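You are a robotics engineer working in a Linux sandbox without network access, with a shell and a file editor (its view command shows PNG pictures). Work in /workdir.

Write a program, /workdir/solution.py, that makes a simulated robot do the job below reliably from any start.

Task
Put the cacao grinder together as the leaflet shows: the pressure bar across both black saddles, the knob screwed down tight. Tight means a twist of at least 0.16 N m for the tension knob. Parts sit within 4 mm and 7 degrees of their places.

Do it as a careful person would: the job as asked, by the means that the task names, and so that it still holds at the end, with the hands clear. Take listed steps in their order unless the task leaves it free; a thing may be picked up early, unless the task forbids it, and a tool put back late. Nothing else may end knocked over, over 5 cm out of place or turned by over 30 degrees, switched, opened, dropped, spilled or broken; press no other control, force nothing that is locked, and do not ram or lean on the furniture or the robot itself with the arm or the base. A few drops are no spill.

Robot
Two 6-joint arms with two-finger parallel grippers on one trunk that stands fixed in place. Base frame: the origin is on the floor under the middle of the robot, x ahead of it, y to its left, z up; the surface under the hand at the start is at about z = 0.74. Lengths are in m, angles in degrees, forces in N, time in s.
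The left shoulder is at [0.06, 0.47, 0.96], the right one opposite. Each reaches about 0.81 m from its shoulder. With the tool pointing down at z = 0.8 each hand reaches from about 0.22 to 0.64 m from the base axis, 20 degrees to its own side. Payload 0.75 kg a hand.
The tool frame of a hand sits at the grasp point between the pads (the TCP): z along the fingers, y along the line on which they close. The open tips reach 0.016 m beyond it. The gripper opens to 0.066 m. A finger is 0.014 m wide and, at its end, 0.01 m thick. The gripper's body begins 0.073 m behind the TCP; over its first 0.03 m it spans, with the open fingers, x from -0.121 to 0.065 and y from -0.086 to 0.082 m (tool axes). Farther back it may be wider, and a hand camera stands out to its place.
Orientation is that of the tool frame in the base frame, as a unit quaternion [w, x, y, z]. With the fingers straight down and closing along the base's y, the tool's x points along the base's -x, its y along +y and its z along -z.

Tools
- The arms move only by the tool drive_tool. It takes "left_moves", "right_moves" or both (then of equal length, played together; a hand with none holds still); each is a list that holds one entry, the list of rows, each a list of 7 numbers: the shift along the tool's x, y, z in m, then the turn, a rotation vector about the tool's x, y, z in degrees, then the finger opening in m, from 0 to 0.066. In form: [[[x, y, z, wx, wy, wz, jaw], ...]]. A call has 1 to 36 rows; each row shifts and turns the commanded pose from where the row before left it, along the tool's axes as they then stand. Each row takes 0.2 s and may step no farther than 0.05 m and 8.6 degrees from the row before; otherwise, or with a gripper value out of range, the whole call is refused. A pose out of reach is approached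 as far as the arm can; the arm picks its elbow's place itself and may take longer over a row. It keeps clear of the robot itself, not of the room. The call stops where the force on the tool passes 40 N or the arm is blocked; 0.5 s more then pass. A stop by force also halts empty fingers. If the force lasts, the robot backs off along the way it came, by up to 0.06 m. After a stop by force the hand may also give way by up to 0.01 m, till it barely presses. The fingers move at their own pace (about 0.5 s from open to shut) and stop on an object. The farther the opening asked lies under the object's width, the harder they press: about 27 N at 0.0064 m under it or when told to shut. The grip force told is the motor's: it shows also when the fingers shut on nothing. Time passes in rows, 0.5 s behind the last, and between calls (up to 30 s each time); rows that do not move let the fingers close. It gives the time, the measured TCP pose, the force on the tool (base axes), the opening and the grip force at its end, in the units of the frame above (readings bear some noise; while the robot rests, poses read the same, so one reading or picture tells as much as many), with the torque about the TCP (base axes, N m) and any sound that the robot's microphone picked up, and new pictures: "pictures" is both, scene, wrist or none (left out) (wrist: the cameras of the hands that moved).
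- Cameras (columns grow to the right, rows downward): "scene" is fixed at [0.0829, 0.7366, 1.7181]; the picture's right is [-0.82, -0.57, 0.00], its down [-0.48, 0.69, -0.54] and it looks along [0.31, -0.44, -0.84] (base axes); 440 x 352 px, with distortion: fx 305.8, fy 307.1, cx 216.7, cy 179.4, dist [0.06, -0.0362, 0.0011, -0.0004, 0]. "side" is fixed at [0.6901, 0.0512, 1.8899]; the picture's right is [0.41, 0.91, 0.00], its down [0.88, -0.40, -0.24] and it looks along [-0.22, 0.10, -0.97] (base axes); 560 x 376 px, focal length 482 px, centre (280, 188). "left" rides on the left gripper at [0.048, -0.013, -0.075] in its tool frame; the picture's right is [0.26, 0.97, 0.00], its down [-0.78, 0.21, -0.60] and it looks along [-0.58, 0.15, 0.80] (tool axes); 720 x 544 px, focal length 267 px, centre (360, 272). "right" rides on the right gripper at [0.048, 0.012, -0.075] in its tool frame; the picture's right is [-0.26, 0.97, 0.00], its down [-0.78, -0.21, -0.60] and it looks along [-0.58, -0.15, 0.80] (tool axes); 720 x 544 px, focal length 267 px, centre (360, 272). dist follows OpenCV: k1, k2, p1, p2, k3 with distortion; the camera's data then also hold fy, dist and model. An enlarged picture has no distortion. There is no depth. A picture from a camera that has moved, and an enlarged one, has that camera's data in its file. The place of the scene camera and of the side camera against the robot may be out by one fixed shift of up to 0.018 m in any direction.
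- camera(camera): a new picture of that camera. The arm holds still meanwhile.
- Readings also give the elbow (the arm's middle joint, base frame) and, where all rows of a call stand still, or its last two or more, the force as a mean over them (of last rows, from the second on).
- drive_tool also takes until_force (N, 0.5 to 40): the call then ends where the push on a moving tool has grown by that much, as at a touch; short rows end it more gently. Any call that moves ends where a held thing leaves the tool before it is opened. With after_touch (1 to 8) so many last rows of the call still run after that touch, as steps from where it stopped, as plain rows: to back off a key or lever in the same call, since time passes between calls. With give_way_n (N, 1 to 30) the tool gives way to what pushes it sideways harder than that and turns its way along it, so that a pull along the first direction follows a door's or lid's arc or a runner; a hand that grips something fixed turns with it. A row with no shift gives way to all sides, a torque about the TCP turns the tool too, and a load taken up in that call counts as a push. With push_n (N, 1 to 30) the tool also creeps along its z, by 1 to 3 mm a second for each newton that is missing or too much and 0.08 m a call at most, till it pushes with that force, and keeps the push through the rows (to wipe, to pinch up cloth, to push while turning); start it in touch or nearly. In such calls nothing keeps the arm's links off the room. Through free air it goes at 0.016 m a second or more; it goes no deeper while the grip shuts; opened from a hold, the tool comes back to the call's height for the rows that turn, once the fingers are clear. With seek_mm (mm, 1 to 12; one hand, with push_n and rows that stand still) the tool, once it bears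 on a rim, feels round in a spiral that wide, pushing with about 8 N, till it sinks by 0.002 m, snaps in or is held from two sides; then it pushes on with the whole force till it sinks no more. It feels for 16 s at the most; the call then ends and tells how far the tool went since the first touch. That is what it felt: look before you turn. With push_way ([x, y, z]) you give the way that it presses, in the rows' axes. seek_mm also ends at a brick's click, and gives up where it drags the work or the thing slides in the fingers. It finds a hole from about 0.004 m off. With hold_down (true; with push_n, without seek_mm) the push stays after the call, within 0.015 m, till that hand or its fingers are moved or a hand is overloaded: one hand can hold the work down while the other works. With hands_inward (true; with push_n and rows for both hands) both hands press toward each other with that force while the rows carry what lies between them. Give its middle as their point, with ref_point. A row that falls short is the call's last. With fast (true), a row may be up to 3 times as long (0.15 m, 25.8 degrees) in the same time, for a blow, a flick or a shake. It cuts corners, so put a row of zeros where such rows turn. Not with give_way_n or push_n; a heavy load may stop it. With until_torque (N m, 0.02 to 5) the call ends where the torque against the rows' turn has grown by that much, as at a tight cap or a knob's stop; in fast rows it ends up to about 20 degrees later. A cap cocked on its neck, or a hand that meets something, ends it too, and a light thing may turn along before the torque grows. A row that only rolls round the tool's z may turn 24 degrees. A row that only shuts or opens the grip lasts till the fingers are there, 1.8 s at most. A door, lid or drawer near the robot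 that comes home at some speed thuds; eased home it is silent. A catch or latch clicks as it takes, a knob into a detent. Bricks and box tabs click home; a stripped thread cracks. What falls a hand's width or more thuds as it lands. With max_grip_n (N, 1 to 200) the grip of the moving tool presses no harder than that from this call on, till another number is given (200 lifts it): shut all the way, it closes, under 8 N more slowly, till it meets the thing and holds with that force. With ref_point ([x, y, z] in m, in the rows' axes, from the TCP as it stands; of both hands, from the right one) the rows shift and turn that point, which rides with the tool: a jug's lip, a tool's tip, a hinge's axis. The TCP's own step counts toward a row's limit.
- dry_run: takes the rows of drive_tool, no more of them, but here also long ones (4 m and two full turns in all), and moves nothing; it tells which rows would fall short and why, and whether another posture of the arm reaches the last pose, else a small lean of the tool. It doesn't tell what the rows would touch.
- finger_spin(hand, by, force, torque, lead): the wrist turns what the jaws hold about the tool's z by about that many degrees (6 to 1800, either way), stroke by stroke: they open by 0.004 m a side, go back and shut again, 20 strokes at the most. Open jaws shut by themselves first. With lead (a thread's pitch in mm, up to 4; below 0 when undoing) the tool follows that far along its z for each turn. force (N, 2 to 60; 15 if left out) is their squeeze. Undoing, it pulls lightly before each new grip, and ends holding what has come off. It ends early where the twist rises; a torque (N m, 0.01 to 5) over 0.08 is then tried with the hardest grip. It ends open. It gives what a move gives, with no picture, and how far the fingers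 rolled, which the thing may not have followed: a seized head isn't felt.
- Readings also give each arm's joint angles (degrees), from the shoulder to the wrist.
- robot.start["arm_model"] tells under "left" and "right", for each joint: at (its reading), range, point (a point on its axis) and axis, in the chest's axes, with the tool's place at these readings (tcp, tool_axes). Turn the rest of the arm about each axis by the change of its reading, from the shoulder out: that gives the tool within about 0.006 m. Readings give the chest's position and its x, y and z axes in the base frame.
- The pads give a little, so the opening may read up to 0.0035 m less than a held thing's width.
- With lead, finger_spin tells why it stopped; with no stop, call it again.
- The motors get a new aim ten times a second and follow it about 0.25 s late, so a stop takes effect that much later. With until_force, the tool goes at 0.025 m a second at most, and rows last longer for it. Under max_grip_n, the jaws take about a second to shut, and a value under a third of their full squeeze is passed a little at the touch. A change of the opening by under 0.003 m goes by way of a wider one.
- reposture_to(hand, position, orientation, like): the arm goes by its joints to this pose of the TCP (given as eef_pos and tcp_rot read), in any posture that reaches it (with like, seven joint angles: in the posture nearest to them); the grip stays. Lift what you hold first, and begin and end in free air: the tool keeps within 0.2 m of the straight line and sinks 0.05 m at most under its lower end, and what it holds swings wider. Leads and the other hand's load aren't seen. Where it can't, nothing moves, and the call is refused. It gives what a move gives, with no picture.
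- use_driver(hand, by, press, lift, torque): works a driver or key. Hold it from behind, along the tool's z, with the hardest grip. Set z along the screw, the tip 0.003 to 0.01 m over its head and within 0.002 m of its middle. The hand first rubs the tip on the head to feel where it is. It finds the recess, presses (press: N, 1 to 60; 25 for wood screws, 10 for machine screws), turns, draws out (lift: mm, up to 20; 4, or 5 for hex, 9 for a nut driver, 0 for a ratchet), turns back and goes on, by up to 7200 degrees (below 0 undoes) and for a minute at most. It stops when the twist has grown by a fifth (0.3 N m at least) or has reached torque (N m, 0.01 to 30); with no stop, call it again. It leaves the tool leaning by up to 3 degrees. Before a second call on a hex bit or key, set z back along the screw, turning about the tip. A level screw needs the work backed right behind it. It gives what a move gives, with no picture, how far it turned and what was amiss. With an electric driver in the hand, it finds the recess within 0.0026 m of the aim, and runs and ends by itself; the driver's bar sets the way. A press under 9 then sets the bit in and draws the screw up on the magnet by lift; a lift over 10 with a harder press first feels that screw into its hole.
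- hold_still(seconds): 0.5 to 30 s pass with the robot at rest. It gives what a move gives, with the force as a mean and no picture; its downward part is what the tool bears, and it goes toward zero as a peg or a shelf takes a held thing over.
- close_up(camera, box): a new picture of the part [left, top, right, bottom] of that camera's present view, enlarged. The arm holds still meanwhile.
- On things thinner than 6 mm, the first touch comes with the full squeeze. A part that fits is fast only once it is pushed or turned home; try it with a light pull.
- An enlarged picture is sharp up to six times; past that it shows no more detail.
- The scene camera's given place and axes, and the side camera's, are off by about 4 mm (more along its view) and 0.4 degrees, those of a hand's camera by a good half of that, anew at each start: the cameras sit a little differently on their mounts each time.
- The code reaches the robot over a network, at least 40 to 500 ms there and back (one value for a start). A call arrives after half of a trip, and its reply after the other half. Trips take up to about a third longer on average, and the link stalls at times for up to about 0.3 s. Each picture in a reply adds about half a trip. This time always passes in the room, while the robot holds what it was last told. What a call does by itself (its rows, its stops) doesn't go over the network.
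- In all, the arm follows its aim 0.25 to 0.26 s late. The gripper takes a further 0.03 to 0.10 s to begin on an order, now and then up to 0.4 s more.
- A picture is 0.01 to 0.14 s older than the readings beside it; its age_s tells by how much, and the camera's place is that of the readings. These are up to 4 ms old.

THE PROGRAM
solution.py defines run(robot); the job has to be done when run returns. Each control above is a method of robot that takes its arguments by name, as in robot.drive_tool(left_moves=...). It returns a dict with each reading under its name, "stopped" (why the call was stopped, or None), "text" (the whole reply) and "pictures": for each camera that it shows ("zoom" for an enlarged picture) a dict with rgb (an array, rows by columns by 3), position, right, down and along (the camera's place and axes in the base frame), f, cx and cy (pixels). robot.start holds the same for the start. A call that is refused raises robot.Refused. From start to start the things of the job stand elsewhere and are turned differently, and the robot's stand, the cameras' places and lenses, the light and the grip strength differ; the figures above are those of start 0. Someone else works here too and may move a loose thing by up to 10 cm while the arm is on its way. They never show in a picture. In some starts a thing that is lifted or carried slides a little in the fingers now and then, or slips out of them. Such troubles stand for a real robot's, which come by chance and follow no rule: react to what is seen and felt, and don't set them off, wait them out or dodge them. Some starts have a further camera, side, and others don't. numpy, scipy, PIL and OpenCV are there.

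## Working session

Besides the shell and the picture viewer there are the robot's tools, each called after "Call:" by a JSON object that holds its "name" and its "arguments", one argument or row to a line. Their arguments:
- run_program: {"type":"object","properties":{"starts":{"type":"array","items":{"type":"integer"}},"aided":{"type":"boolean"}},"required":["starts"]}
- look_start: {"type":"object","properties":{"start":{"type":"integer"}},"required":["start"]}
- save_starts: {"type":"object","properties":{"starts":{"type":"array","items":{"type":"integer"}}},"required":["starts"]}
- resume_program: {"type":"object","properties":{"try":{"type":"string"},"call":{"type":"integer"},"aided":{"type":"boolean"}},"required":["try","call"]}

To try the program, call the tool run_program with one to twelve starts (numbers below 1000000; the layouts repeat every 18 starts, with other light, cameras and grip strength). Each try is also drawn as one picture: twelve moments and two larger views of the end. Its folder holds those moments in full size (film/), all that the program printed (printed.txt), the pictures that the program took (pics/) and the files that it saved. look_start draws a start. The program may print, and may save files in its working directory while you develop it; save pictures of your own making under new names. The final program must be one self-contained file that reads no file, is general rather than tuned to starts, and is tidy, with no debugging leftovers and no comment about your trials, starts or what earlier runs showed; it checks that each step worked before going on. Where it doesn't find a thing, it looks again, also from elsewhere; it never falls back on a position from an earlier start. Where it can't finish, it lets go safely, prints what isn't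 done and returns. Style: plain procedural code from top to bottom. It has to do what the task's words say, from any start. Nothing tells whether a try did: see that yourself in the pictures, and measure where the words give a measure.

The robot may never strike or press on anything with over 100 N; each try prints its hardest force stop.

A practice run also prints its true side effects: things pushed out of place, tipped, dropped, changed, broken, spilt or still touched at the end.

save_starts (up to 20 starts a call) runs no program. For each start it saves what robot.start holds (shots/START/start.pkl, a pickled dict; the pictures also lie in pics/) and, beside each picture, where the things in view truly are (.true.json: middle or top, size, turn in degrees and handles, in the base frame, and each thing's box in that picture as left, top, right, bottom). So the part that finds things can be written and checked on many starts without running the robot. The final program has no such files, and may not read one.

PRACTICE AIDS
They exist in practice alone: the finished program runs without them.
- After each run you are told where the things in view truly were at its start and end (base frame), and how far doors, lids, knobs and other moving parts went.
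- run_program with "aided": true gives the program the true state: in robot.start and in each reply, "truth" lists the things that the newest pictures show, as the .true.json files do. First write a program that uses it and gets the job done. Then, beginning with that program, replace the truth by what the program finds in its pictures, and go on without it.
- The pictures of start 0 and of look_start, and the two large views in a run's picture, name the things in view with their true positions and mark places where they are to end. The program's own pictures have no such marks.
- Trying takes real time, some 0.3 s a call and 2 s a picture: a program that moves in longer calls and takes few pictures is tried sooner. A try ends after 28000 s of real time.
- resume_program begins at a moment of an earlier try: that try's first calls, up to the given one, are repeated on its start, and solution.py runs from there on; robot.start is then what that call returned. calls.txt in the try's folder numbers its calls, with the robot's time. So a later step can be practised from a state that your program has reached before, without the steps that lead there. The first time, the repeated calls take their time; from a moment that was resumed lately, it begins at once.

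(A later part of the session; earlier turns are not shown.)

```bash
cd /workdir; sed -n 200,400p src/p6_find.py; cat src/p9_main.py
```

```text
def stone_blackened(view, point):
    """The view with the speckled stone near the point painted black, which leaves only its outline."""
    zoom = min(1, 1.6 * norm(point - view["pose"][:3, 3]) / (view["f"] * MM))
    light = cv2.resize(blurred(view, 0.8).mean(2), None, fx=zoom, fy=zoom, interpolation=cv2.INTER_AREA)
    per_mm = zoom * view["f"] * MM / norm(point - view["pose"][:3, 3])
    gx, gy = cv2.Sobel(light, -1, 1, 0) * per_mm / 8, cv2.Sobel(light, -1, 0, 1) * per_mm / 8
    xx, xy, yy = (cv2.GaussianBlur(product, (0, 0), 1.3 * per_mm) for product in (gx * gx, gx * gy, gy * gy))
    speckled = np.uint8((xx + yy) / 2 - np.hypot((xx - yy) / 2, xy) > 0.04 ** 2)
    for way, size in ((cv2.MORPH_CLOSE, 3), (cv2.MORPH_OPEN, 8), (cv2.MORPH_ERODE, 2)):
        speckled = cv2.morphologyEx(speckled, way, cv2.getStructuringElement(cv2.MORPH_ELLIPSE, (int(size * per_mm) | 1,) * 2))
    speckled = cv2.resize(255 * speckled, view["rgb"].shape[1::-1]) > 127
    return {**view, "rgb": view["rgb"] * ~speckled[..., None], "blurred": {}}


def lying_prior():
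    """What is known of a pose from its lying on the table, where it may lean on something."""
    return spread((10, 10, 4), (6, 6, 20))


def laid_flat(shape, T, board):
    """The pose close to T in which the shape lies flat on the board or the table; None if there is none."""
    faces = ConvexHull(shape["corners"]).equations[:, :3] @ T[:3, :3].T
    R, centre = swing(faces[faces[:, 2].argmin()], -UP) @ T[:3, :3], carry(T, shape["middle"])
    flat = resting(shape, R, centre, surface_at(board, centre))
    return flat if abs(carry(flat, shape["middle"])[2] - centre[2]) < 6 * MM and gap(flat, T)[1] < 15 else None


def fit_lying(shape, T, views, board, blockers, reach):
    """The share of edges found and the pose in which a loose thing is seen; it lies flat unless it clearly doesn't."""
    results = []
    for pose, prior, bonus in ((T, lying_prior(), 0), (None, spread((8, 8, 1), (0.5, 0.5, 15)), 0.07)):
        pose = laid_flat(shape, results[0][2], board) if pose is None else pose
        if pose is not None:
            slides = [np.eye(4)] + [slide for _, slide in slide_search(views[0], [(shape, pose)], 2 * reach, blockers)]
            for slide in slides:
                motion, share, _ = fit(views, [(shape, pose)], prior, reach, blockers, slide)
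                results.append((share + bonus, share, motion @ pose))
            results.sort(key=lambda result: -result[0])
    return results[0][1:]


def put_at(thing, T, board):
    """Sets the thing's pose, exactly on its surface if it lies on one."""
    flat = laid_flat(thing["shape"], T, board)
    askew = 10 if thing["name"] == "runner" else 4.5
    thing["pose"] = flat if flat is not None and gap(flat, T)[1] < askew else T


def identify(name, spot, reach, views, board, others):
    """The pose in which a thing of this kind near the spot best fits the views, and its share of edges found."""
    shape, blockers, guesses = SHAPES[name], placed(others), []
    views = clear_views(views, spot + UP * 0.01, 0.6 * shape["reach"], others, 3)
    if not views:
        return 0.0, None
    eye, plain = views[0]["pose"][:3, 3], [stone_blackened(view, spot) if name == "runner" else view for view in views]
    for tilt, period in RESTS[name]:
        for yaw in np.arange(0, period, 15 if shape["reach"] < 0.05 else 10):
            R = rot(z=yaw) @ rot(*tilt)
            T = resting(shape, R, spot, spot[2])
            for score, slide in slide_search(plain[0], [(shape, T)], reach, blockers, 2):
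                sight = carry(slide @ T, shape["middle"]) - eye
                for surface in (BOARD_TOP, TABLE):
                    height = carry(T, shape["middle"])[2] + surface - spot[2]
                    at = eye + sight * (height - eye[2]) / sight[2]
                    if surface in surface_at(board, at + 0.012 * np.array([(1, 1, 0), (-1, -1, 0), (1, -1, 0), (-1, 1, 0)])):
                        guesses.append((score, resting(shape, R, at, surface)))
    guesses = [(score + sum(found[0] for view in plain[1:] for found in slide_search(view, [(shape, T)], 4 * MM, blockers)), T)
               for score, T in sorted(guesses, key=lambda guess: -guess[0])[:16]]
    results = [(0.0, None)]
    for _, T in sorted(guesses, key=lambda guess: -guess[0])[:4]:
        motion, share, _ = fit(views, [(shape, T)], lying_prior(), 6 * MM, blockers, most=150)
        results.append((share, motion @ T))
    share, T = max(results, key=lambda result: result[0])
    return fit_lying(shape, T, views, board, blockers, 3 * MM) if share > 0.2 else (share, T)


# Lowest and highest brightness, greenness and warmth of each kind of loose thing, and how many there are.
LOOKS = {
    "holder": ((-0.5, -0.4, 2), (0.6, 0.9, 4.4), 1), "rest": ((-0.5, -0.4, 2), (0.6, 0.9, 4.4), 1),
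    "scraper": ((-1.2, -3, 3.5), (0.5, -0.9, 10), 2), "seat": ((-1.2, 1.1, 3.5), (0.6, 3.5, 11), 2),
    "bar": ((-0.1, -0.6, -1.4), (1.5, 0.5, 0.9), 1), "ring": ((0.1, -0.5, -1.2), (1.5, 0.6, 1), 1),
    "knob": ((-2, -0.5, -1.2), (-0.25, 0.4, 0.5), 1), "saddle": ((-2, -0.5, -1.2), (-0.2, 0.4, 0.5), 2),
    "runner": ((-1, -0.4, -0.7), (0.15, 0.35, 0.7), 2), "spring": ((-0.9, -0.3, -0.7), (0.3, 0.6, 0.7), 1),
}


def find_leaflet(odd, board):
    """The leaflet as an obstacle: the biggest patch behind the board, leaning away from the robot."""
    far = board["pose"][0, 3] + board["shape"]["corners"][:, 1].max()
    patch = np.uint8((odd > 0.15) & (GRID[..., 0] > far + 0.02))
    patch = cv2.morphologyEx(cv2.morphologyEx(patch, cv2.MORPH_CLOSE, np.ones((3, 3))), cv2.MORPH_OPEN, np.ones((13, 13)))
    count, labels, stats, _ = cv2.connectedComponentsWithStats(patch)
    if count < 2:
        return []
    outline = cv2.convexHull(np.float32(GRID[labels == 1 + stats[1:, 4].argmax()]))[:, 0]
    corners = [(x + lean, y, TABLE + height) for x, y in outline for lean, height in ((0, 0), (0.075, 0.27))]
    return [{"name": "leaflet", "shape": model(hull(np.array(corners) / MM)), "pose": np.eye(4)}]


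def promising_spots(odd, height, board, things):
    """The middles of the patches that stand out, clearest first, apart from what is known."""
    odd = smooth(cv2.morphologyEx(np.float32(odd), cv2.MORPH_OPEN, np.ones((3, 3))), 0.006)
    front = board["pose"][0, 3] - board["shape"]["corners"][:, 1].max()
    peaks = (odd >= cv2.dilate(odd, np.ones((7, 7)))) & (odd > 0.16) & (GRID[..., 0] > front - 0.015)
    spots = np.column_stack([GRID[peaks], height[peaks]])[np.argsort(-odd[peaks])]
    return [spot for spot in spots if not covered(spot, things)]


def covered(spot, things, margin=4 * MM):
    return any(cv2.pointPolygonTest(cv2.convexHull(np.float32(carry(T, shape["corners"])[:, :2])),
                                    spot[:2].tolist(), True) > -margin for shape, T in placed(things))


def kinds_by_colour(spot, views, things):
    """The kinds whose colour shows around the spot."""
    patch = spot + 3 * MM * np.array([[(x, y, 1) for x in range(-3, 4) for y in range(-3, 4)]])
    seen = [tones(view, project(view, patch))[0] for view in clear_views(views, spot + UP * 0.005, 0.01, things, 3)]
    seen = np.vstack(seen) if seen else np.full((1, 3), np.inf)
    return [name for name, (low, high, _) in LOOKS.items()
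            if ((seen + 0.15 > low) & (seen - 0.15 < high)).all(1).mean() > 0.08]


def try_kind(name, spot, views, board, things):
    """The thing of this kind that lies at the spot, if one fits there in shape and colour; else None."""
    share, T = identify(name, spot, 0.006 + SHAPES[name]["reach"], views, board, things)
    if share < (0.25 if name == "runner" else 0.38):
        return None
    thing = {**make_thing(name, T), "share": share}
    put_at(thing, T, board)
    look = look_of(thing, clear_views(views, middle(thing), 0.6 * thing["shape"]["reach"], things, 3), things)
    if name == "runner" and look[3] < 0.12 or not (LOOKS[name][0] < look[:3]).all() or not (look[:3] < LOOKS[name][1]).all():
        return None
    return thing if covered(spot, [thing], 0.012) else None


def missing(things):
    return [name for name, (_, _, count) in LOOKS.items() if len(named(things, name)) < count]


def find_parts(wide, views, things):
    """Adds the missing things that the views show to the list: sure finds at once, then the best of the rest."""
    board = named(things, "board")[0]

    def others():
        return [thing for thing in things if thing is not board]

    def accept(thing):
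        if thing["name"] in missing(things) and not any(overlap(thing, other) for other in others()):
            things.append(thing)

    for kinds in (set(LOOKS) - {"spring"}, set(LOOKS)):
        odd, height = stand_out(wide, board, others())
        if not named(things, "leaflet"):
            things += find_leaflet(odd, board)
        doubtful = []
        for spot in promising_spots(odd, height, board, others())[:40]:
            if kinds & set(missing(things)) and not covered(spot, others()):
                names = [name for name in kinds_by_colour(spot, views, others()) if name in kinds & set(missing(things))]
                found = sorted(filter(None, (try_kind(name, spot, views, board, others()) for name in names)), key=doubt)
                if found and doubt(found[0]) < 0.4:
                    accept(found[0])
                doubtful += found
                forget_pictures(views, 8)
        for thing in sorted(doubtful, key=doubt):
            accept(thing)


def doubt(thing):
    """The share of a thing's edges that were not found; stone shows fewer."""
    return 1 - thing["share"] - 0.25 * (thing["name"] == "runner")


def overlap(thing, other):
    """Whether the two take up the same room, by a good part of the smaller one."""
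    small, big = sorted((thing, other), key=lambda one: one["shape"]["reach"])
    points = carry(inv(big["pose"]) @ small["pose"], (small["shape"]["corners"] + small["shape"]["middle"]) / 2)
    planes = ConvexHull(big["shape"]["corners"]).equations
    return ((points @ planes[:, :3].T + planes[:, 3]).max(1) < 0).mean() > 0.3


def face_front(base, views, things):
    """Turns the base's frame so that the side with the red button is its front."""
    patch = MM * np.array([(x, -101, z) for x in range(30, 62, 3) for z in range(20, 60, 3)])
    redness = []
    for T in (base["pose"] @ turn(z=yaw) for yaw in (0, 90, 180, 270)):
        points = carry(T, patch)
        seen = [tones(view, project(view, points)[None])[0, shows(view, points, things)] for view in views]
        redness.append((sum(((found[:, 2] > 2.5) & (found[:, 1] < -0.6)).sum() for found in seen), T))
    base["pose"] = max(redness, key=lambda pair: pair[0])[1]


# ---------------------------------------------------------------- searching

# Places of the hand, with its heading, slant and spin, from which the cameras take in the whole table.
SURVEY = {
    "left": [(0.33, 0.46, 1.05, 0, 0, 0), (0.34, 0.68, 1.05, 10, 0, 10), (0.55, 0.62, 1.04, 0, 5, 0),
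             (0.68, 0.42, 1.04, -5, 35, 160), (0.62, 0.14, 1.05, -30, 45, -150), (0.55, 0.3, 1.05, -20, 10, -20),
             (0.5, 0.08, 1.05, -40, 28, -40), (0.4, 0.1, 1.05, 10, 20, -20), (0.33, 0, 1.05, -60, 15, -60),
             (0.33, 0.28, 1.06, 0, -5, 0), (0.45, 0.35, 1.05, -70, 25, 80)],
    "right": [(0.33, -0.3, 1.05, 0, 0, 0), (0.33, -0.02, 1.05, 55, 12, 55), (0.4, -0.05, 1.05, 10, 25, 20),
              (0.52, -0.08, 1.05, 40, 28, 40), (0.55, -0.32, 1.04, 15, 5, 15), (0.64, -0.2, 1.05, 25, 40, 150),
              (0.42, -0.1, 1.05, 80, 25, -60)],
}


def survey(arms):
    """Wide and enlarged views of the table from high above it. The arms start and end parked."""
    wide, sharp = [], []
    for arm in arms:
        arm["jaw"] = OPEN
        for x, y, z, heading, slant, spin in SURVEY[arm["hand"]]:
            follow(arm, [solve(arm["side"], frame(rot(z=heading) @ rot(y=-slant) @ DOWN @ rot(z=spin), (x, y, z)))], rest=2)
            wide.append(take_picture(arm))
            sharp += [enlarged(arm, box) for box in ((20, 0, 380, 272), (340, 0, 700, 272))]
        follow(arm, [ready_joints(arm)])
    return wide, sharp


def first_look(arms):
    """Calibrates the arms and gives the things on the table."""
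    for arm in arms:
        sync(arm, ready_joints(arm))
    wide, sharp = survey(arms)
    for arm in arms:
        own = [view for view in wide if view["arm"] is arm]
        find_fingers(arm, own)
        balance_colours(arm, [place_view(view) for view in own])
    sharp = [place_view(view) for view in sharp]
    things, _ = map_big_things(arms, wide, sharp)
    face_front(named(things, "base")[0], wide, things)
    search_views(arms, things, wide, sharp)
    return things


def forget(things, thing):
    things[:] = [other for other in things if other is not thing]


def inspect(arms, things, spot, names):
    """Looks closely at the spot from two sides, and adds the thing that lies there if it is of one of these kinds."""
    board, views = named(things, "board")[0], []
    radius = 0.012 + max(SHAPES[name]["reach"] for name in names)
    for _ in range(2):
        views += look_at(arms, things, spot + 0.01 * UP, radius, views)[1:]
    found = sorted(filter(None, (try_kind(name, spot, views, board, all_but(things)) for name in names)), key=doubt)
    if found and doubt(found[0]) < 0.5 and not any(overlap(found[0], other) for other in all_but(things)):
        things.append({**found[0], "sure": True})


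def search_views(arms, things, wide, sharp):
    """Adds the missing things that the views show, with a closer look at doubtful ones and at unexplained spots."""
    board = named(things, "board")[0]
    find_parts(wide, wide + sharp, things)
    for thing in [thing for thing in loose(things) if "share" in thing and not thing.get("sure")]:
        if doubt(thing) > 0.36 or thing["name"] == "spring":
            forget(things, thing)
            inspect(arms, things, np.r_[middle(thing)[:2], surface_at(board, middle(thing))], [thing["name"]])
        thing["sure"] = True
    if set(missing(things)) & set(STEPS):
        looks = 0
        for spot in promising_spots(*stand_out(wide, board, all_but(things)), board, all_but(things)):
            names = set(kinds_by_colour(spot, wide + sharp, all_but(things))) & set(missing(things)) & set(STEPS)
            if names and looks < 8 and not covered(spot, all_but(things)):
                inspect(arms, things, spot, sorted(names))
                looks += 1


def search(arms, things):
    """Surveys the whole table anew for the missing parts."""
    park(arms, things)
    search_views(arms, things, *survey(arms))


def find_big_again(arms, things, thing):
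    """Looks around for the base, the drum or the cradle, and moves what rides on it along. Tells whether it is found."""
    riders, views, found = riders_of(thing, things), [], [(np.eye(4), 0.0)]
    firm = [thing] + named(riders[1:], "drum", "cradle")
    blockers = placed(all_but(things, *riders))
    for _ in range(2):
        views += look_at(arms, things, middle(thing) * [1, 1, 0] + (BOARD_TOP + 0.06) * UP, 0.12, views)[:1]
    guesses = []
    for view, yaw in itertools.product(views, range(-40, 41, 10) if thing["name"] == "base" else range(0, RESTS[thing["name"]][0][1], 10)):
        motion = upright(thing["pose"], BOARD_TOP) @ turn(z=yaw) @ inv(thing["pose"])
        scene = [(shape, motion @ T) for shape, T in placed(firm)]
        guesses += [(score, slide @ motion) for score, slide in slide_search(view, scene, 0.12, blockers)]
    for _, motion in sorted(guesses, key=lambda guess: -guess[0])[:4]:
        for reach in (0.02, 0.005):
            motion = upright(motion @ thing["pose"], BOARD_TOP) @ inv(thing["pose"])
            scene = [(shape, motion @ T) for shape, T in placed(firm)]
            step, share, _ = fit(views, scene, spread((30, 30, 1), (0.2, 0.2, 10)), reach, blockers)
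            motion = step @ motion
        found.append((motion, share))
    motion, share = max(found, key=lambda pair: pair[1])
    for rider in riders if share > 0.4 else ():
        rider["pose"] = motion @ rider["pose"]
    return share > 0.4


def find_again(arms, things, thing):
    """Looks for a loose thing that isn't where it was thought to be."""
    if thing["name"] in ("drum", "cradle"):
        find_big_again(arms, things, thing)
        return
    forget(things, thing)
    spot, wide, sharp = middle(thing) * [1, 1, 0] + BOARD_TOP * UP, [], []
    for _ in range(2):
        views = look_at(arms, things, spot, 0.12, wide)
        wide, sharp = wide + views[:1], sharp + views[1:]
    if wide:
        search_views(arms, things, wide, sharp)


# ---------------------------------------------------------------- the job

def is_seated(plan, things):
    """Looks whether the part that was let go sits in its place. If it is seen out of place, its pose is kept."""
    thing = plan["thing"]
    pose, share = refit(thing, [take_picture(plan["arm"], corners_of(thing))], things, spread(2, 3), 3 * MM)
    if share < enough(thing):
        return True
    if thing["name"] in ROUND + ("runner",):
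        pose = pose @ turn(z=rotvec(inv(pose) @ thing["pose"])[2])
    distance, angle = gap(pose @ frame(p=thing["shape"]["middle"]), thing["pose"] @ frame(p=thing["shape"]["middle"]))
    seated = distance < 4 * MM and angle < 7
    if not seated or thing["name"] in ("cradle", "runner"):
        thing["pose"] = pose
    return seated


def carry_out(plan, arms, things):
    """Makes one planned move, and keeps track of the part whatever becomes of it. Gives what went wrong, or None."""
    arm, thing = plan["arm"], plan["thing"]
    park(arms, things, but=arm)
    trouble = pick_up(plan, things) or put_down(plan, things)
    if not trouble and plan["final"] and thing["name"] == "knob":
        plan["thing"]["seated"] = not screw_down(plan, things)
        return "screwed"
    if not trouble:
        withdraw(arm, max(HOVER, plan["lift"] + 0.012))
    elif arm["held"] and holds(arm):
        lay_down(plan, arms, things)
    elif arm["held"]:
        let_go(arm)
    if trouble == "seat not there":
        find_big_again(arms, things, named(things, "base")[0])
    if not trouble and plan["final"]:
        thing["seated"] = is_seated(plan, things)
    elif trouble in ("not there", "slipped") or (
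            trouble != "lies otherwise" and check_lying(thing, [take_picture(arm, corners_of(thing))], things) is None):
        find_again(arms, things, thing)
    return trouble


def make_way(arms, things):
    """Sees to it that every part and every seat can be reached when its turn comes."""
    for _ in range(5):
        pull = plan_pull(arms, things)
        if not pull:
            break
        later, in_the_way, tool = pull
        base = named(things, "base")[0]
        if in_the_way:
            plan = plan_move(arms, things, in_the_way[0], foreseen(later, in_the_way[0]["name"]))
            if np.isfinite(plan["cost"]):
                carry_out(plan, arms, things)
        else:
            pull_base(arms, things, tool, (named(later, "base")[0]["pose"] - base["pose"])[:3, 3])
            find_big_again(arms, things, base)
    for _ in range(8):
        plan = plan_fetch(arms, things)
        if not plan:
            break
        carry_out(plan, arms, things)


def fit_part(arms, things, name):
    """Brings one part of this kind to its seat. Tells whether it sits there."""
    troubles = []
    while len(troubles) < 12:
        if not loose(things, name):
            troubles += ["not found"] * 5
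            search(arms, things)
            continue
        plan = min((plan_move(arms, things, part) for part in loose(things, name)), key=lambda option: option["cost"])
        if not np.isfinite(plan["cost"]):
            troubles += ["out of reach"] * 5
            find_again(arms, things, plan["thing"])
            continue
        plan["insist"] = troubles[-2:] == ["lies otherwise"] * 2
        troubles.append(carry_out(plan, arms, things))
        if plan["thing"].get("seated"):
            return True
    return False
```

```bash
cd /workdir; cat src/p7_plan.py
```

```text
# ---------------------------------------------------------------- room for the hand
# The room is a stack of height maps with 1 mm cells, in which everything is grown by each of the clearances.

MAP_CORNER, MAP_SIZE = np.array([0.08, -0.62]), np.array([840, 1680])
CLEARANCES = (20, 12, 8, 5, 3, 2, 1, 0)
CRAMP = dict(zip(CLEARANCES, (0, 0.05, 0.2, 0.6, 1.6, 3.5, 8, np.inf)))
SPARE = 9 * MM


def cells(points):
    return ((points[..., :2] - MAP_CORNER) / MM).astype(np.int32).clip(0, MAP_SIZE - 1)


def top_view(thing):
    """The map's cells around the thing, and its height in each, in tenths of a mm."""
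    if "top" not in thing or thing["top"][0] is not thing["pose"]:
        rims = carry(thing["pose"], thing["shape"]["edges"][:, :3])
        low, high = cells(rims.min(0)), cells(rims.max(0)) + 1
        eye = middle(thing) + 200 * UP
        spots = (np.stack(np.mgrid[low[0]:high[0], low[1]:high[1]], -1) + 0.5) * MM + MAP_CORNER
        rays = np.dstack([spots, 0 * spots[..., 0]]).reshape(-1, 3) - eye
        depth = [first_hit(thing["shape"], thing["pose"], eye, part) for part in np.array_split(rays, len(rays) // 4000 + 1)]
        heights = eye[2] * (1 - np.concatenate(depth).clip(0, 1)).reshape(spots.shape[:2])
        np.maximum.at(heights, tuple((cells(rims) - low).T), rims[:, 2])
        thing["top"] = thing["pose"], np.s_[low[0]:high[0], low[1]:high[1]], np.uint16(heights * 1e4)
    return thing["top"][1:]


def make_room(things, without=()):
    """The room among the things. The robot's stand and what lies well beyond the board count as taken."""
    board = named(things, "board")[0]
    corners = board["shape"]["corners"] - 2 * MM * np.sign(board["shape"]["corners"])
    outline = cv2.convexHull(cells(carry(board["pose"], corners))[:, ::-1].copy())
    surface = cv2.fillConvexPoly(np.full(MAP_SIZE, TABLE * 1e4, np.uint16), outline, BOARD_TOP * 1e4)
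    tops = np.zeros(MAP_SIZE, np.uint16)
    for thing in things:
        if thing is not board and not any(thing is other for other in without):
            area, heights = top_view(thing)
            tops[area] = np.maximum(tops[area], heights)
    tops[:cells(np.array([0.2, 0]))[0]] = 8350
    tops[:, outline[..., 0].max() + 190:] = tops[outline[..., 1].max() + 170:] = 20000
    room = []
    for clearance, less in zip(CLEARANCES[-2::-1], CLEARANCES[::-1]):
        kernel = cv2.getStructuringElement(cv2.MORPH_ELLIPSE * (clearance != 2), (2 * (clearance - less) + 1,) * 2)
        tops, surface = cv2.dilate(tops, kernel), cv2.dilate(surface, kernel) if clearance <= 5 else surface
        room.insert(0, np.maximum(tops + 7 * clearance, surface + 12).ravel())
    return room


def clearance(room, points):
    """The clearance in mm of each set of points."""
    result = np.full(len(points), CLEARANCES[0])
    owner, where = np.repeat(np.arange(len(points)), points.shape[1]), cells(points).reshape(-1, 2)
    where, height = where[:, 0] * MAP_SIZE[1] + where[:, 1], points[..., 2].ravel() * 1e4
    for level, less in zip(room, CLEARANCES[1:]):
        hit = np.flatnonzero(height < level[where])
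        owner, where, height = owner[hit], where[hit], height[hit]
        result[owner] = less
    return result


def skin(solids, spacing):
    """Points spread over the edges and faces of the solids."""
    points = []
    for solid in solids:
        rims = solid["edges"][:, :3]
        grid = np.meshgrid(*[np.linspace(a, b, int((b - a) / spacing) + 2) for a, b in zip(rims.min(0), rims.max(0))])
        grid = np.stack(grid, -1).reshape(-1, 3)
        points += [solid["corners"], rims, grid[np.abs(depth_inside(solid, grid) - 0.3 * spacing) < 0.31 * spacing]]
    points = np.vstack(points)
    return np.float32(points[np.unique(np.round(points / spacing), axis=0, return_index=True)[1]])


def hand_skin():
    """Points on the shut hand, and by what share of the opening each moves along y."""
    grown = [hull((solid["corners"] + 4 * MM * np.sign(solid["corners"] - solid["corners"].mean(0))) / MM) for solid in HAND_BODY]
    palm = skin(grown[:2], 6 * MM)
    palm = palm[(palm[:, 2] > -0.072) & (np.abs(palm[:, 1]) < 0.04)]
    parts = [(palm, 0), (skin(grown[:4], 14 * MM), 0), (skin(grown[4:], 24 * MM), 0)]
    for side in (1, -1):
        fine, coarse = skin(finger(side, 0)[:1], 3 * MM), skin(finger(side, 0), 8 * MM)
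        parts += [(points, side / 2) for points in (fine[fine[:, 2] > 0], coarse[coarse[:, 2] <= 0], finger(side, 0)[0]["corners"])]
    return np.float32(np.vstack([points for points, _ in parts])), np.concatenate([[share] * len(points) for points, share in parts])


HAND_POINTS, HAND_SHARES = hand_skin()


@functools.cache
def hand_points(opening, shut=None):
    """Points on the hand at this opening (mm), and on the fingertips at a second one."""
    sets = [HAND_POINTS + np.outer(HAND_SHARES, [0, width * MM, 0]) for width in (opening, shut or opening)]
    return np.float32(np.vstack([sets[0], sets[1][HAND_POINTS[:, 2] > (0 if shut else 1)]]))


@functools.cache
def part_points(name):
    """Points on the part with its holes filled."""
    return skin([{**solid, "hole": None} for solid in SHAPES[name]["solids"]], max(4 * MM, SHAPES[name]["reach"] / 14))


def clearance_at(room, poses, points):
    poses = np.float32(poses)
    return np.concatenate([clearance(room, points @ part[:, :3, :3].transpose(0, 2, 1) + part[:, None, :3, 3])
                           for part in np.array_split(poses, len(poses) * len(points) // 200000 + 1)])


def forearm_clearance(room, arm, poses, q):
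    """The clearance under the forearm, for tool poses and their joint angles."""
    heading, rise = np.radians(-arm["side"] * q[:, 0]), np.arctan2(UPPER_ARM[2], UPPER_ARM[0]) - np.radians(q[:, 1])
    out = np.stack([np.cos(heading), np.sin(heading), 0 * heading], 1)
    elbow = SHOULDER * [1, arm["side"], 1] + norm(UPPER_ARM) * (out * np.cos(rise)[:, None] + np.outer(np.sin(rise), UP))
    line = np.linspace(elbow, poses[:, :3, 3] - HAND * poses[:, :3, 2], 12, axis=1)
    across = np.cross(out, UP)[:, None]
    return clearance(room, np.hstack([line - 0.042 * UP + k * across for k in (-0.026, 0, 0.026)]))


# ---------------------------------------------------------------- choosing grips
# A grip is the tool's pose in the part's frame. It is listed by its point of contact, the direction in which the
# fingers close, the part's width there, the least reach of the tips beyond the contact and a cost. Grips that cost
# MAKESHIFT or more only serve to fetch a part from an awkward place.

X, Y, Z = np.eye(3)
MAKESHIFT = 4
GRIPS = {
    "base": [((0, 0, 85), Y, 17.6, 9, 0)],
    "drum": [((0, 0, 43), Y, 31.5, 5, 0)],
    "ring": [((0, 0, 4), Y, 32, 1, 0), ((0, 0, 6), Y, 32, 1, 4)],
    "cradle": [((0, 0, 52), X, 45.5, 2.5, 0), ((16, 0, 52), Y, 25.8, 2.5, 1.5), ((0, 26, 53), X, 15.8, 2.5, 3)],
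    "runner": [((0, 0, 0), Y, 52, 2.5, 0), ((0, 0, 8), Y, 52, 2.5, 2), ((17, 0, 0), Z, 32.6, 2.5, 1.5)],
    "saddle": [((0, 0, 32), Y, 15.8, 1, 0), ((14, 0, 32), Y, 15.8, 1, 1), ((0, 0, 32), X, 53.2, 1, 0.7),
               ((0, 0, 12), X, 53.2, 1, 4), ((0, 0, 32.2), Z, 11.5, 1, 4)],
    "scraper": [((0, 0, 70), X, 42, 1, 0), ((0, 0, 70), Y, 13.6, 2.5, 0)]
               + [((0, 0, 70), rot(*skew) @ X, width, 1, 4 + (width - 42) / 4) for sign in (1, -1)
                  for skew, width in (((0, 20 * sign, 0), 45), ((0, 0, 17 * sign), 44), ((0, 0, 34 * sign), 46))]
               + [((0, 0, z), rot(y=skew) @ X, width, 1, 4 + abs(skew) / 20) for z in (20, 44)
                  for skew, width in ((0, 36.4), (20, 45), (-20, 45), (36, 57), (-36, 57))],
    "bar": [((0, 0, 5), Y, 22, 1, 0), ((22, 0, 5), Y, 22, 1, 0.6), ((50, 0, 5), Y, 22, 1, 4), ((22, 0, 5), Z, 10, 2.5, 4)],
    "seat": [((0, 0, 4), Y, 26, 1, 0), ((0, 0, 6), Y, 26, 1, 4)],
    "spring": [((0, 0, 10), Y, 18.4, 1, 0)],
    "knob": [((0, 0, 19), X, 37, 2.5, 0)],
}
# Where on the pad the contact lies: how far from its middle, how far from its tip, and at what cost.
TOUCHES = ((0, 9, 0), (0, 5, 0.15), (0, 2.5, 0.5), (0, 1, 1.2), (3.3, 1, 1.8), (-3.3, 1, 1.8))
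PAD = np.array([3.4, 0, 16.4]) * MM
RELAY_COST = 5.0
MASSES = {"drum": 0.93, "runner": 0.19, "cradle": 0.1}
LET_GO_ABOVE = {"drum": [4 * MM], "ring": [6 * MM], "runner": [0, 8 * MM]}  # where the shaft's tip would meet the palm
# The tilts in which a part may be let go on the board, each with a cost and its period about the vertical.
LAY_DOWN = {
    "runner": [((0, 90, 0), 0, 180)], "cradle": [((0, 0, 0), 0, 180)], "bar": [((0, 0, 0), 0, 180), ((35, 0, 0), 4, 360)],
    "ring": [((0, 0, 0), 0, 1), ((30, 0, 0), 4, 360)], "seat": [((0, 0, 0), 0, 1), ((35, 0, 0), 4, 360)],
    "spring": [((0, 0, 0), 0, 1), ((15, 0, 0), 4, 360)], "knob": [((0, 0, 0), 0, 72), ((180, 0, 0), 0, 72)],
    "saddle": [((0, 0, 0), 0, 180), ((90, 0, 0), 0, 360), ((0, 90, 0), 1, 360), ((70, 0, 0), 4, 360)],
    "scraper": [((85.6, 0, 0), 0, 360), ((0, 87.5, 0), 1, 360), ((85.6, 0, 0), 4, 360), ((70, 0, 0), 5, 360)],
}


@functools.cache
def symmetries(name):
    period = {"cradle": 180, "saddle": 180, "scraper": 180, "bar": 180, "knob": 72}.get(name, 15)
    turns = [turn(z=yaw) for yaw in range(0, 360, period)]
    flip = nudge(np.r_[0, 0, 0, np.pi, 0, 0], SHAPES[name]["middle"])
    return np.array(turns + [T @ flip for T in turns if name in ("ring", "runner", "bar", "seat", "spring")])


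@functools.cache
def grips_of(name):
    """The grips in which the hand touches the part only with its pads; those of a family are turned alike."""
    found, shape = {}, SHAPES[name]
    angles = np.arange(0, 360, 15 if name == "drum" else 7.5)
    for (point, axis, width, least, cost), sign, angle in itertools.product(GRIPS[name], (1, -1), angles):
        family = hash((*axis.round(2) * sign, angle // 15))
        R = swing(Y, axis) @ rot(y=angle) @ rot(z=90 - 90 * sign)
        for aside, depth, extra in (touch for touch in TOUCHES if touch[1] >= least):
            grip = frame(R, np.array(point) * MM - R @ (PAD + np.array([aside, 0, -depth]) * MM))
            key = min(map(tuple, (np.round(symmetries(name) @ grip, 4) + 0.0).reshape(-1, 16).tolist()))
            if key not in found:
                points = carry(grip, hand_points(width + 2.4))
                points = points[norm(points - shape["middle"], axis=1) < shape["reach"] + MM]
                clear = all((depth_inside(solid, points) < -0.9 * MM).all() for solid in shape["solids"])
                found[key] = clear and (grip, width * MM, cost + extra, family, cost >= MAKESHIFT)
    return dict(zip(("pose", "width", "cost", "family", "makeshift"), map(np.array, zip(*filter(None, found.values())))))


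def strain(q):
    """A cost for joint angles near their limits; infinite beyond them."""
    margin = np.minimum(q - LOWEST, HIGHEST - q)
    return np.where(within_limits(q), (np.maximum(1 - np.nan_to_num(margin) / 12, 0) ** 2).sum(-1) * 3, np.inf)


def hold_costs(arms, room, name, grips, poses, lift):
    """For each pose of the part, each arm and each grip: the cost of holding it there and this much higher.

    Also gives which of the part's symmetries has that cost."""
    turned, widths = symmetries(name)[:, None] @ grips["pose"], grips["width"]
    best, which = np.full((len(poses), len(arms), len(widths)), np.inf), np.zeros((len(poses), len(arms), len(widths)), int)
    for index, pose in enumerate(poses):
        downward = pose[2, :3] @ turned[..., :3, :3]
        twins, kinds = np.nonzero((downward[..., 2] < -0.3) & (np.abs(downward[..., 1]) < 0.55))
        tools = pose @ turned[twins, kinds]
        joints = [rough_joints(arm, tools) for arm in arms]
        costs = np.array([np.maximum(strain(q), strain(rough_joints(arm, shift(z=lift) @ tools))) for arm, q in zip(arms, joints)])
        costs += np.interp(tools[:, 2, 2], (-1, -0.69, -0.3), (0, 0.7, 9)) + 8 * tools[:, 2, 1] ** 2
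        for width in set(widths):
            own = np.flatnonzero((widths[kinds] == width) & np.isfinite(costs.min(0)))
            if len(own):
                points = hand_points(round((width + SPARE) / MM), round(width / MM))
                costs[:, own] += [CRAMP[free] for free in clearance_at(room, tools[own], points)]
        for k, (arm, q, cost) in enumerate(zip(arms, joints, costs)):
            own = np.flatnonzero(np.isfinite(cost))
            cost[own] += np.where(forearm_clearance(room, arm, tools[own], q[own]) < 20, np.inf, 0)
            order = own[np.argsort(-cost[own])]
            best[index, k, kinds[order]], which[index, k, kinds[order]] = cost[order], twins[order]
    return best, which


def pick_costs(arms, things, thing):
    """For each arm and each grip: the cost of taking the thing where it lies, and the symmetry for it."""
    name, room = thing["name"], make_room(things, [thing])
    costs, twins = hold_costs(arms, room, name, grips_of(name), [thing["pose"]], lift_to_clear(room, name, thing["pose"]) + 0.02)
    return costs[0] + grips_of(name)["cost"], twins[0]


def lift_to_clear(room, name, pose):
    """How far the part must be raised from this pose to be above all that stands around it."""
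    lifts = np.arange(0, 0.25, 2 * MM)
    return lifts[np.argmax(clearance_at(room, [shift(z=lift) @ pose for lift in lifts], part_points(name)) >= 3)]


def free_places(arms, room, board, name):
    """Poses, spread over the board, in which the part would stand clear of everything, and their costs."""
    shape, places, costs = SHAPES[name], [], []
    spots = np.stack(np.mgrid[-0.41:0.42:0.015, -0.17:0.18:0.015], -1).reshape(-1, 2)
    spots = carry(board["pose"], np.column_stack([spots, 0 * spots[:, 0]]))
    around = np.float32([(r * np.cos(a), r * np.sin(a), 0.01) for r in (0.03, 0.05, 0.08) for a in np.arange(12) * np.pi / 6])
    roomy = np.mean([clearance(room, spots[:, None] + step) for step in around[:, None]], axis=0)
    far = np.max([norm(spots - SHOULDER * [1, arm["side"], 1], axis=1) for arm in arms], axis=0)
    roomy -= 40 * np.maximum(far - 0.65, 0).clip(0, 0.1)
    for tilt, cost, period in LAY_DOWN[name]:
        for yaw in range(0, period, 15 if name == "cradle" else 30):
            height, count = (BOARD_TOP, 14) if cost < MAKESHIFT else (BOARD_TOP + 4 * MM, 5)
            poses = np.repeat([resting(shape, rot(z=yaw) @ rot(*tilt), (0, 0), height)], len(spots), 0)
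            outline = carry(poses[0], shape["corners"])
            outline = spots[:, None] + outline + 12 * MM * unit(outline * [1, 1, 0])
            poses[:, :2, 3] += spots[:, :2]
            free = clearance_at(room, shift(z=1.5 * MM) @ poses, part_points(name)[::3])
            good = (free >= 8) & ((surface_at(board, outline) == BOARD_TOP).mean(1) > (0.6 if name == "cradle" else 0.99))
            chosen = []
            for i in np.argsort(-free - roomy, kind="stable"):
                if good[i] and (not chosen or norm(spots[chosen] - spots[i], axis=1).min() > (0.025 if name == "cradle" else 0.05)):
                    chosen.append(i)
            places += list(poses[chosen[:count]])
            costs += [cost] * len(chosen[:count])
    return places, np.array(costs)


def best_of_families(grips, costs, count=40):
    """The cheapest grips, one of a family."""
    order = np.argsort(costs)[:np.isfinite(costs).sum()]
    return order[np.sort(np.unique(grips["family"][order], return_index=True)[1])][:count]


def seat_costs(arms, things, thing, goals):
    """The poses in which the thing may be let go over the goals, how high each is, and the costs of holding it there."""
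    name, grips, room = thing["name"], grips_of(thing["name"]), make_room(things, [thing])
    drops = np.repeat(LET_GO_ABOVE.get(name, [0]), len(goals))
    targets = [shift(z=drop) @ goal for drop, goal in zip(drops, itertools.cycle(goals))]
    costs, twins = hold_costs(arms, room, name, grips, targets, lift_to_clear(room, name, targets[0]) + 0.012)
    costs[..., grips["makeshift"]] = np.inf
    return targets, drops, costs + (drops - drops[0])[:, None, None] / (3 * MM), twins


def plan_move(arms, things, thing, later=None):
    """The best way to begin bringing the thing to its seat, directly or by way of the board.

    Given the things as they will stand later, it is only put within easy reach for then."""
    goals = seats(thing["name"], later or things)[0]
    if thing["name"] == "drum":
        return plan_drum(arms, things, thing, goals[0])
    name, grips = thing["name"], grips_of(thing["name"])
    pick, pick_twins = pick_costs(arms, things, thing)
    targets, drops, costs, twins = seat_costs(arms, later or things, thing, goals)
    onward = np.zeros(len(drops))
    if (later or (pick + costs).min() > RELAY_COST + 2) and np.isfinite(pick.min()) and np.isfinite(costs.min()):
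        used = np.unique(np.concatenate([best_of_families(grips, each) for each in (*pick, *(costs.min(0) + grips["cost"]))]))
        grips, room = {key: column[used] for key, column in grips.items()}, make_room(things + (later or []), [thing])
        places, lay = free_places(arms, room, named(things, "board")[0], name)
        more, more_twins = hold_costs(arms, room, name, grips, places, 0.03)
        pick, pick_twins, targets = pick[:, used], pick_twins[:, used], targets + places
        costs, twins = np.vstack([costs[..., used], more]), np.vstack([twins[..., used], more_twins])
        onward = np.r_[onward, np.full(len(places), np.inf)]
        for _ in range(3):
            again = (more + (costs + onward[:, None, None]).min(0) + grips["cost"]).min((1, 2), initial=np.inf)
            onward[len(drops):] = RELAY_COST + lay + np.where(lay < MAKESHIFT, again, again.min(initial=np.inf) + RELAY_COST)
        onward[:len(drops)] = np.inf if later else 0
    total = pick + costs + onward[:, None, None]
    target, k, kind = np.unravel_index(total.argmin(), total.shape)
    return {"cost": total.min(), "arm": arms[k], "thing": thing, "grip": grips["pose"][kind], "width": grips["width"][kind],
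            "from": thing["pose"] @ symmetries(name)[pick_twins[k, kind]], "final": target < len(drops),
            "to": targets[target] @ symmetries(name)[twins[target, k, kind]], "drop": drops[target] if target < len(drops) else 0}


def heavy_path(arm, start, places, hold):
    """Joint angles that take the drum, turned as at start, through the places, and its last pose; or None.

    The shoulder can't raise the drum far out. There the elbow works alone, and the slanting hand swings round the
    drum's axis to make up for the wrist's arc."""
    arm = {**arm, "load": MASSES["drum"]}
    way = np.sign(np.cross(places[0] - SHOULDER * [1, arm["side"], 1], (start @ inv(hold))[:3, 2])[2]) or 1
    turns = np.array([frame(rot(z=way * yaw) @ start[:3, :3]) for yaw in np.arange(0, 180, 0.5)])
    path, index, shoulder = [], 0, None
    for place in places:
        joints = rough_joints(arm, frame(p=place) @ turns @ inv(hold))
        if path and overloaded(arm, path[-1]):
            index = max(index - 16, 0)
            index += np.argmax(joints[index:, 1] > shoulder - 0.05)
            if not joints[index, 1] > shoulder - 0.05:
                return None
        if not within_limits(joints[index]):
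            return None
        shoulder = joints[index, 1]
        path.append(joints_for(arm, frame(p=place) @ turns[index] @ inv(hold)))
    return path, frame(p=places[-1]) @ turns[index]


def drum_places(room, start, goal):
    """The drum's way straight up from start and across, till it hangs above the goal."""
    top = goal[:3, 3] + (lift_to_clear(room, "drum", goal) + 0.012) * UP
    corner = np.r_[start[:2, 3], top[2]]
    return np.vstack([np.linspace(start[:3, 3], corner, 22), np.linspace(corner, top, 14)[1:]])


def plan_drum(arms, things, drum, goal):
    """The grip in which the drum is easiest to carry to the goal."""
    room, best, drop = make_room(things, [drum]), {"cost": np.inf, "thing": drum}, LET_GO_ABOVE["drum"][0]
    goal = shift(z=drop) @ goal
    places = drum_places(room, drum["pose"], goal)
    places = np.vstack([places, np.linspace(places[-1], goal[:3, 3], 14)[1:]])
    grips = zip(*(grips_of("drum")[key] for key in ("pose", "width", "cost")))
    for arm, (grip, width, cost), twin in itertools.product(arms, grips, symmetries("drum")):
        start = drum["pose"] @ twin
        if 20 < np.degrees(np.arccos(-grip[2, 2])) < 50 and within_limits(rough_joints(arm, start @ grip)):
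            path, end = heavy_path(arm, start, places, inv(grip)) or (None, None)
            if path:
                steps = np.abs(np.diff(path, axis=0))
                cost += strain(np.array(path)).max() + 3 * (1 + grip[2, 2]) + steps[:, 3:].sum() / 200 + steps.max() / 10
                if cost < best["cost"]:
                    cost += CRAMP[clearance_at(room, [tool_pose(arm, q) for q in path], hand_points(41)).min()]
                if cost < best["cost"]:
                    best = {"cost": cost, "arm": arm, "thing": drum, "grip": grip, "width": width, "from": start,
                            "final": True, "to": end, "drop": drop}
    return best


def seats(name, things):
    """The poses in the grinder at which a part of this kind is still missing, and the thing that they ride on."""
    base = named(things, "base")[0]
    done = [thing for thing in things if thing.get("seated")]
    if name in ("runner", "saddle", "scraper"):
        carrier = named(done, "cradle")[0]
        spot = {"runner": shift(50.6 * MM, 0, 21.2 * MM) @ turn(y=90), "saddle": shift(50.6 * MM, 0, 25.2 * MM),
                "scraper": shift(0, 62.7 * MM, -3.2 * MM) @ turn(z=90)}[name]
        poses = [carrier["pose"] @ turn(z=yaw) @ spot for yaw in (0, 180)]
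        return [T for T in poses if all(gap(T, other["pose"])[0] > 0.05 for other in named(done, name))], carrier
    height = {"drum": 74, "ring": 124, "cradle": 91, "bar": 154, "seat": 164 + 28 * len(named(done, "seat")),
              "spring": 172, "knob": 208}[name]
    return [base["pose"] @ shift(z=height * MM) @ turn(z=yaw) for yaw in range(0, 72 if name == "knob" else 1, 18)], base


STEPS = ("drum", "ring", "cradle", "runner", "runner", "saddle", "saddle", "scraper", "scraper", "bar", "seat", "spring",
         "seat", "knob")


def loose(things, *names):
    return [thing for thing in named(things, *(names or STEPS)) if not thing.get("seated")]


def foreseen(things, name):
    """The things as they will stand when the first part of this kind is due."""
    for step in STEPS[:STEPS.index(name)]:
        for part in loose(things, step)[:1]:
            seated = {**part, "pose": seats(step, things)[0][0], "seated": True}
            things = [seated if thing is part else thing for thing in things]
    return things


def plan_fetch(arms, things):
    """The move for a part that is much easier to get at now than when it is due, or None."""
    for thing in loose(things, "ring", *STEPS[3:]):
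        later = foreseen(things, thing["name"])
        then = pick_costs(arms, later, thing)[0].min()
        if then > RELAY_COST + 3 and pick_costs(arms, things, thing)[0].min() < min(then - 3, 30):
            plan = plan_move(arms, things, thing, later)
            if np.isfinite(plan["cost"]):
                return plan
    return None


def hardship(arms, things, parts):
    """How hard it is to get at these parts and to reach the runners' seats."""
    later, runner = foreseen(things, "runner"), loose(things, "runner")[0]
    costs = [seat_costs(arms, later, runner, [goal])[2].min() for goal in seats("runner", later)[0]]
    costs += [min(pick_costs(arms, each, part)[0].min() for each in (things, foreseen(things, part["name"]))) for part in parts]
    return np.minimum(costs, 40).sum()


def plan_pull(arms, things):
    """Where to pull the base, if it bars the way to parts behind it or stands too far out; else None.

    Gives the things as they will then stand, those that are in the way, and the tool's pose on the shaft."""
    base, arm = named(things, "base")[0], arms[0]
    near = [part for part in loose(things, "ring", *STEPS[3:]) if norm(middle(part) - middle(base)) < 0.27]
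    parts = [part for part in near if pick_costs(arms, things, part)[0].min() > 9]
    best, room = (hardship(arms, things, parts), None), make_room(things, [base])
    tools = (base["pose"] @ symmetries("base")[:, None] @ grips_of("base")["pose"]).reshape(-1, 4, 4)
    tools = tools[(np.abs(tools[:, 2, 2] + 0.58) < 0.14) & np.isfinite(strain(rough_joints(arm, tools)))]
    for distance, heading in itertools.product((0.045, 0.065, 0.085), range(120, 211, 15)):
        if best[0] < 10 + 100 * distance:
            break
        way = rot(z=heading) @ X * distance
        steps = np.array([frame(p=share * way) for share in (0.25, 0.5, 0.75, 1)])
        hit = [thing for thing in all_but(things, base) if any(depth_inside(base["shape"]["solids"][0], carry(
            inv(step @ base["pose"]) @ thing["pose"], thing["shape"]["edges"][::5, :3])).max() > -5 * MM for step in steps)]
        if len(loose(hit, "ring", *STEPS[3:])) == len(hit):
            pulls = np.array([strain(rough_joints(arm, step @ tools)) + [CRAMP[free] for free in clearance_at(
                room, step @ tools, hand_points(36))] for step in (np.eye(4), shift(z=0.04), steps[-1])]).max(0)
            pulls += 4 * (tools[:, :3, 1] @ unit(way)) ** 2 + 4 * np.maximum(tools[:, 2, 2] + 0.6, 0)
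            later = [{**base, "pose": steps[-1] @ base["pose"]} if thing is base else thing for thing in things]
            cost = 10 + 100 * distance + 6 * len(hit) + pulls.min()
            if cost < best[0]:
                best = min(best, (cost + hardship(arms, later, parts), (later, hit, tools[pulls.argmin()])), key=lambda pair: pair[0])
    return best[1]
```

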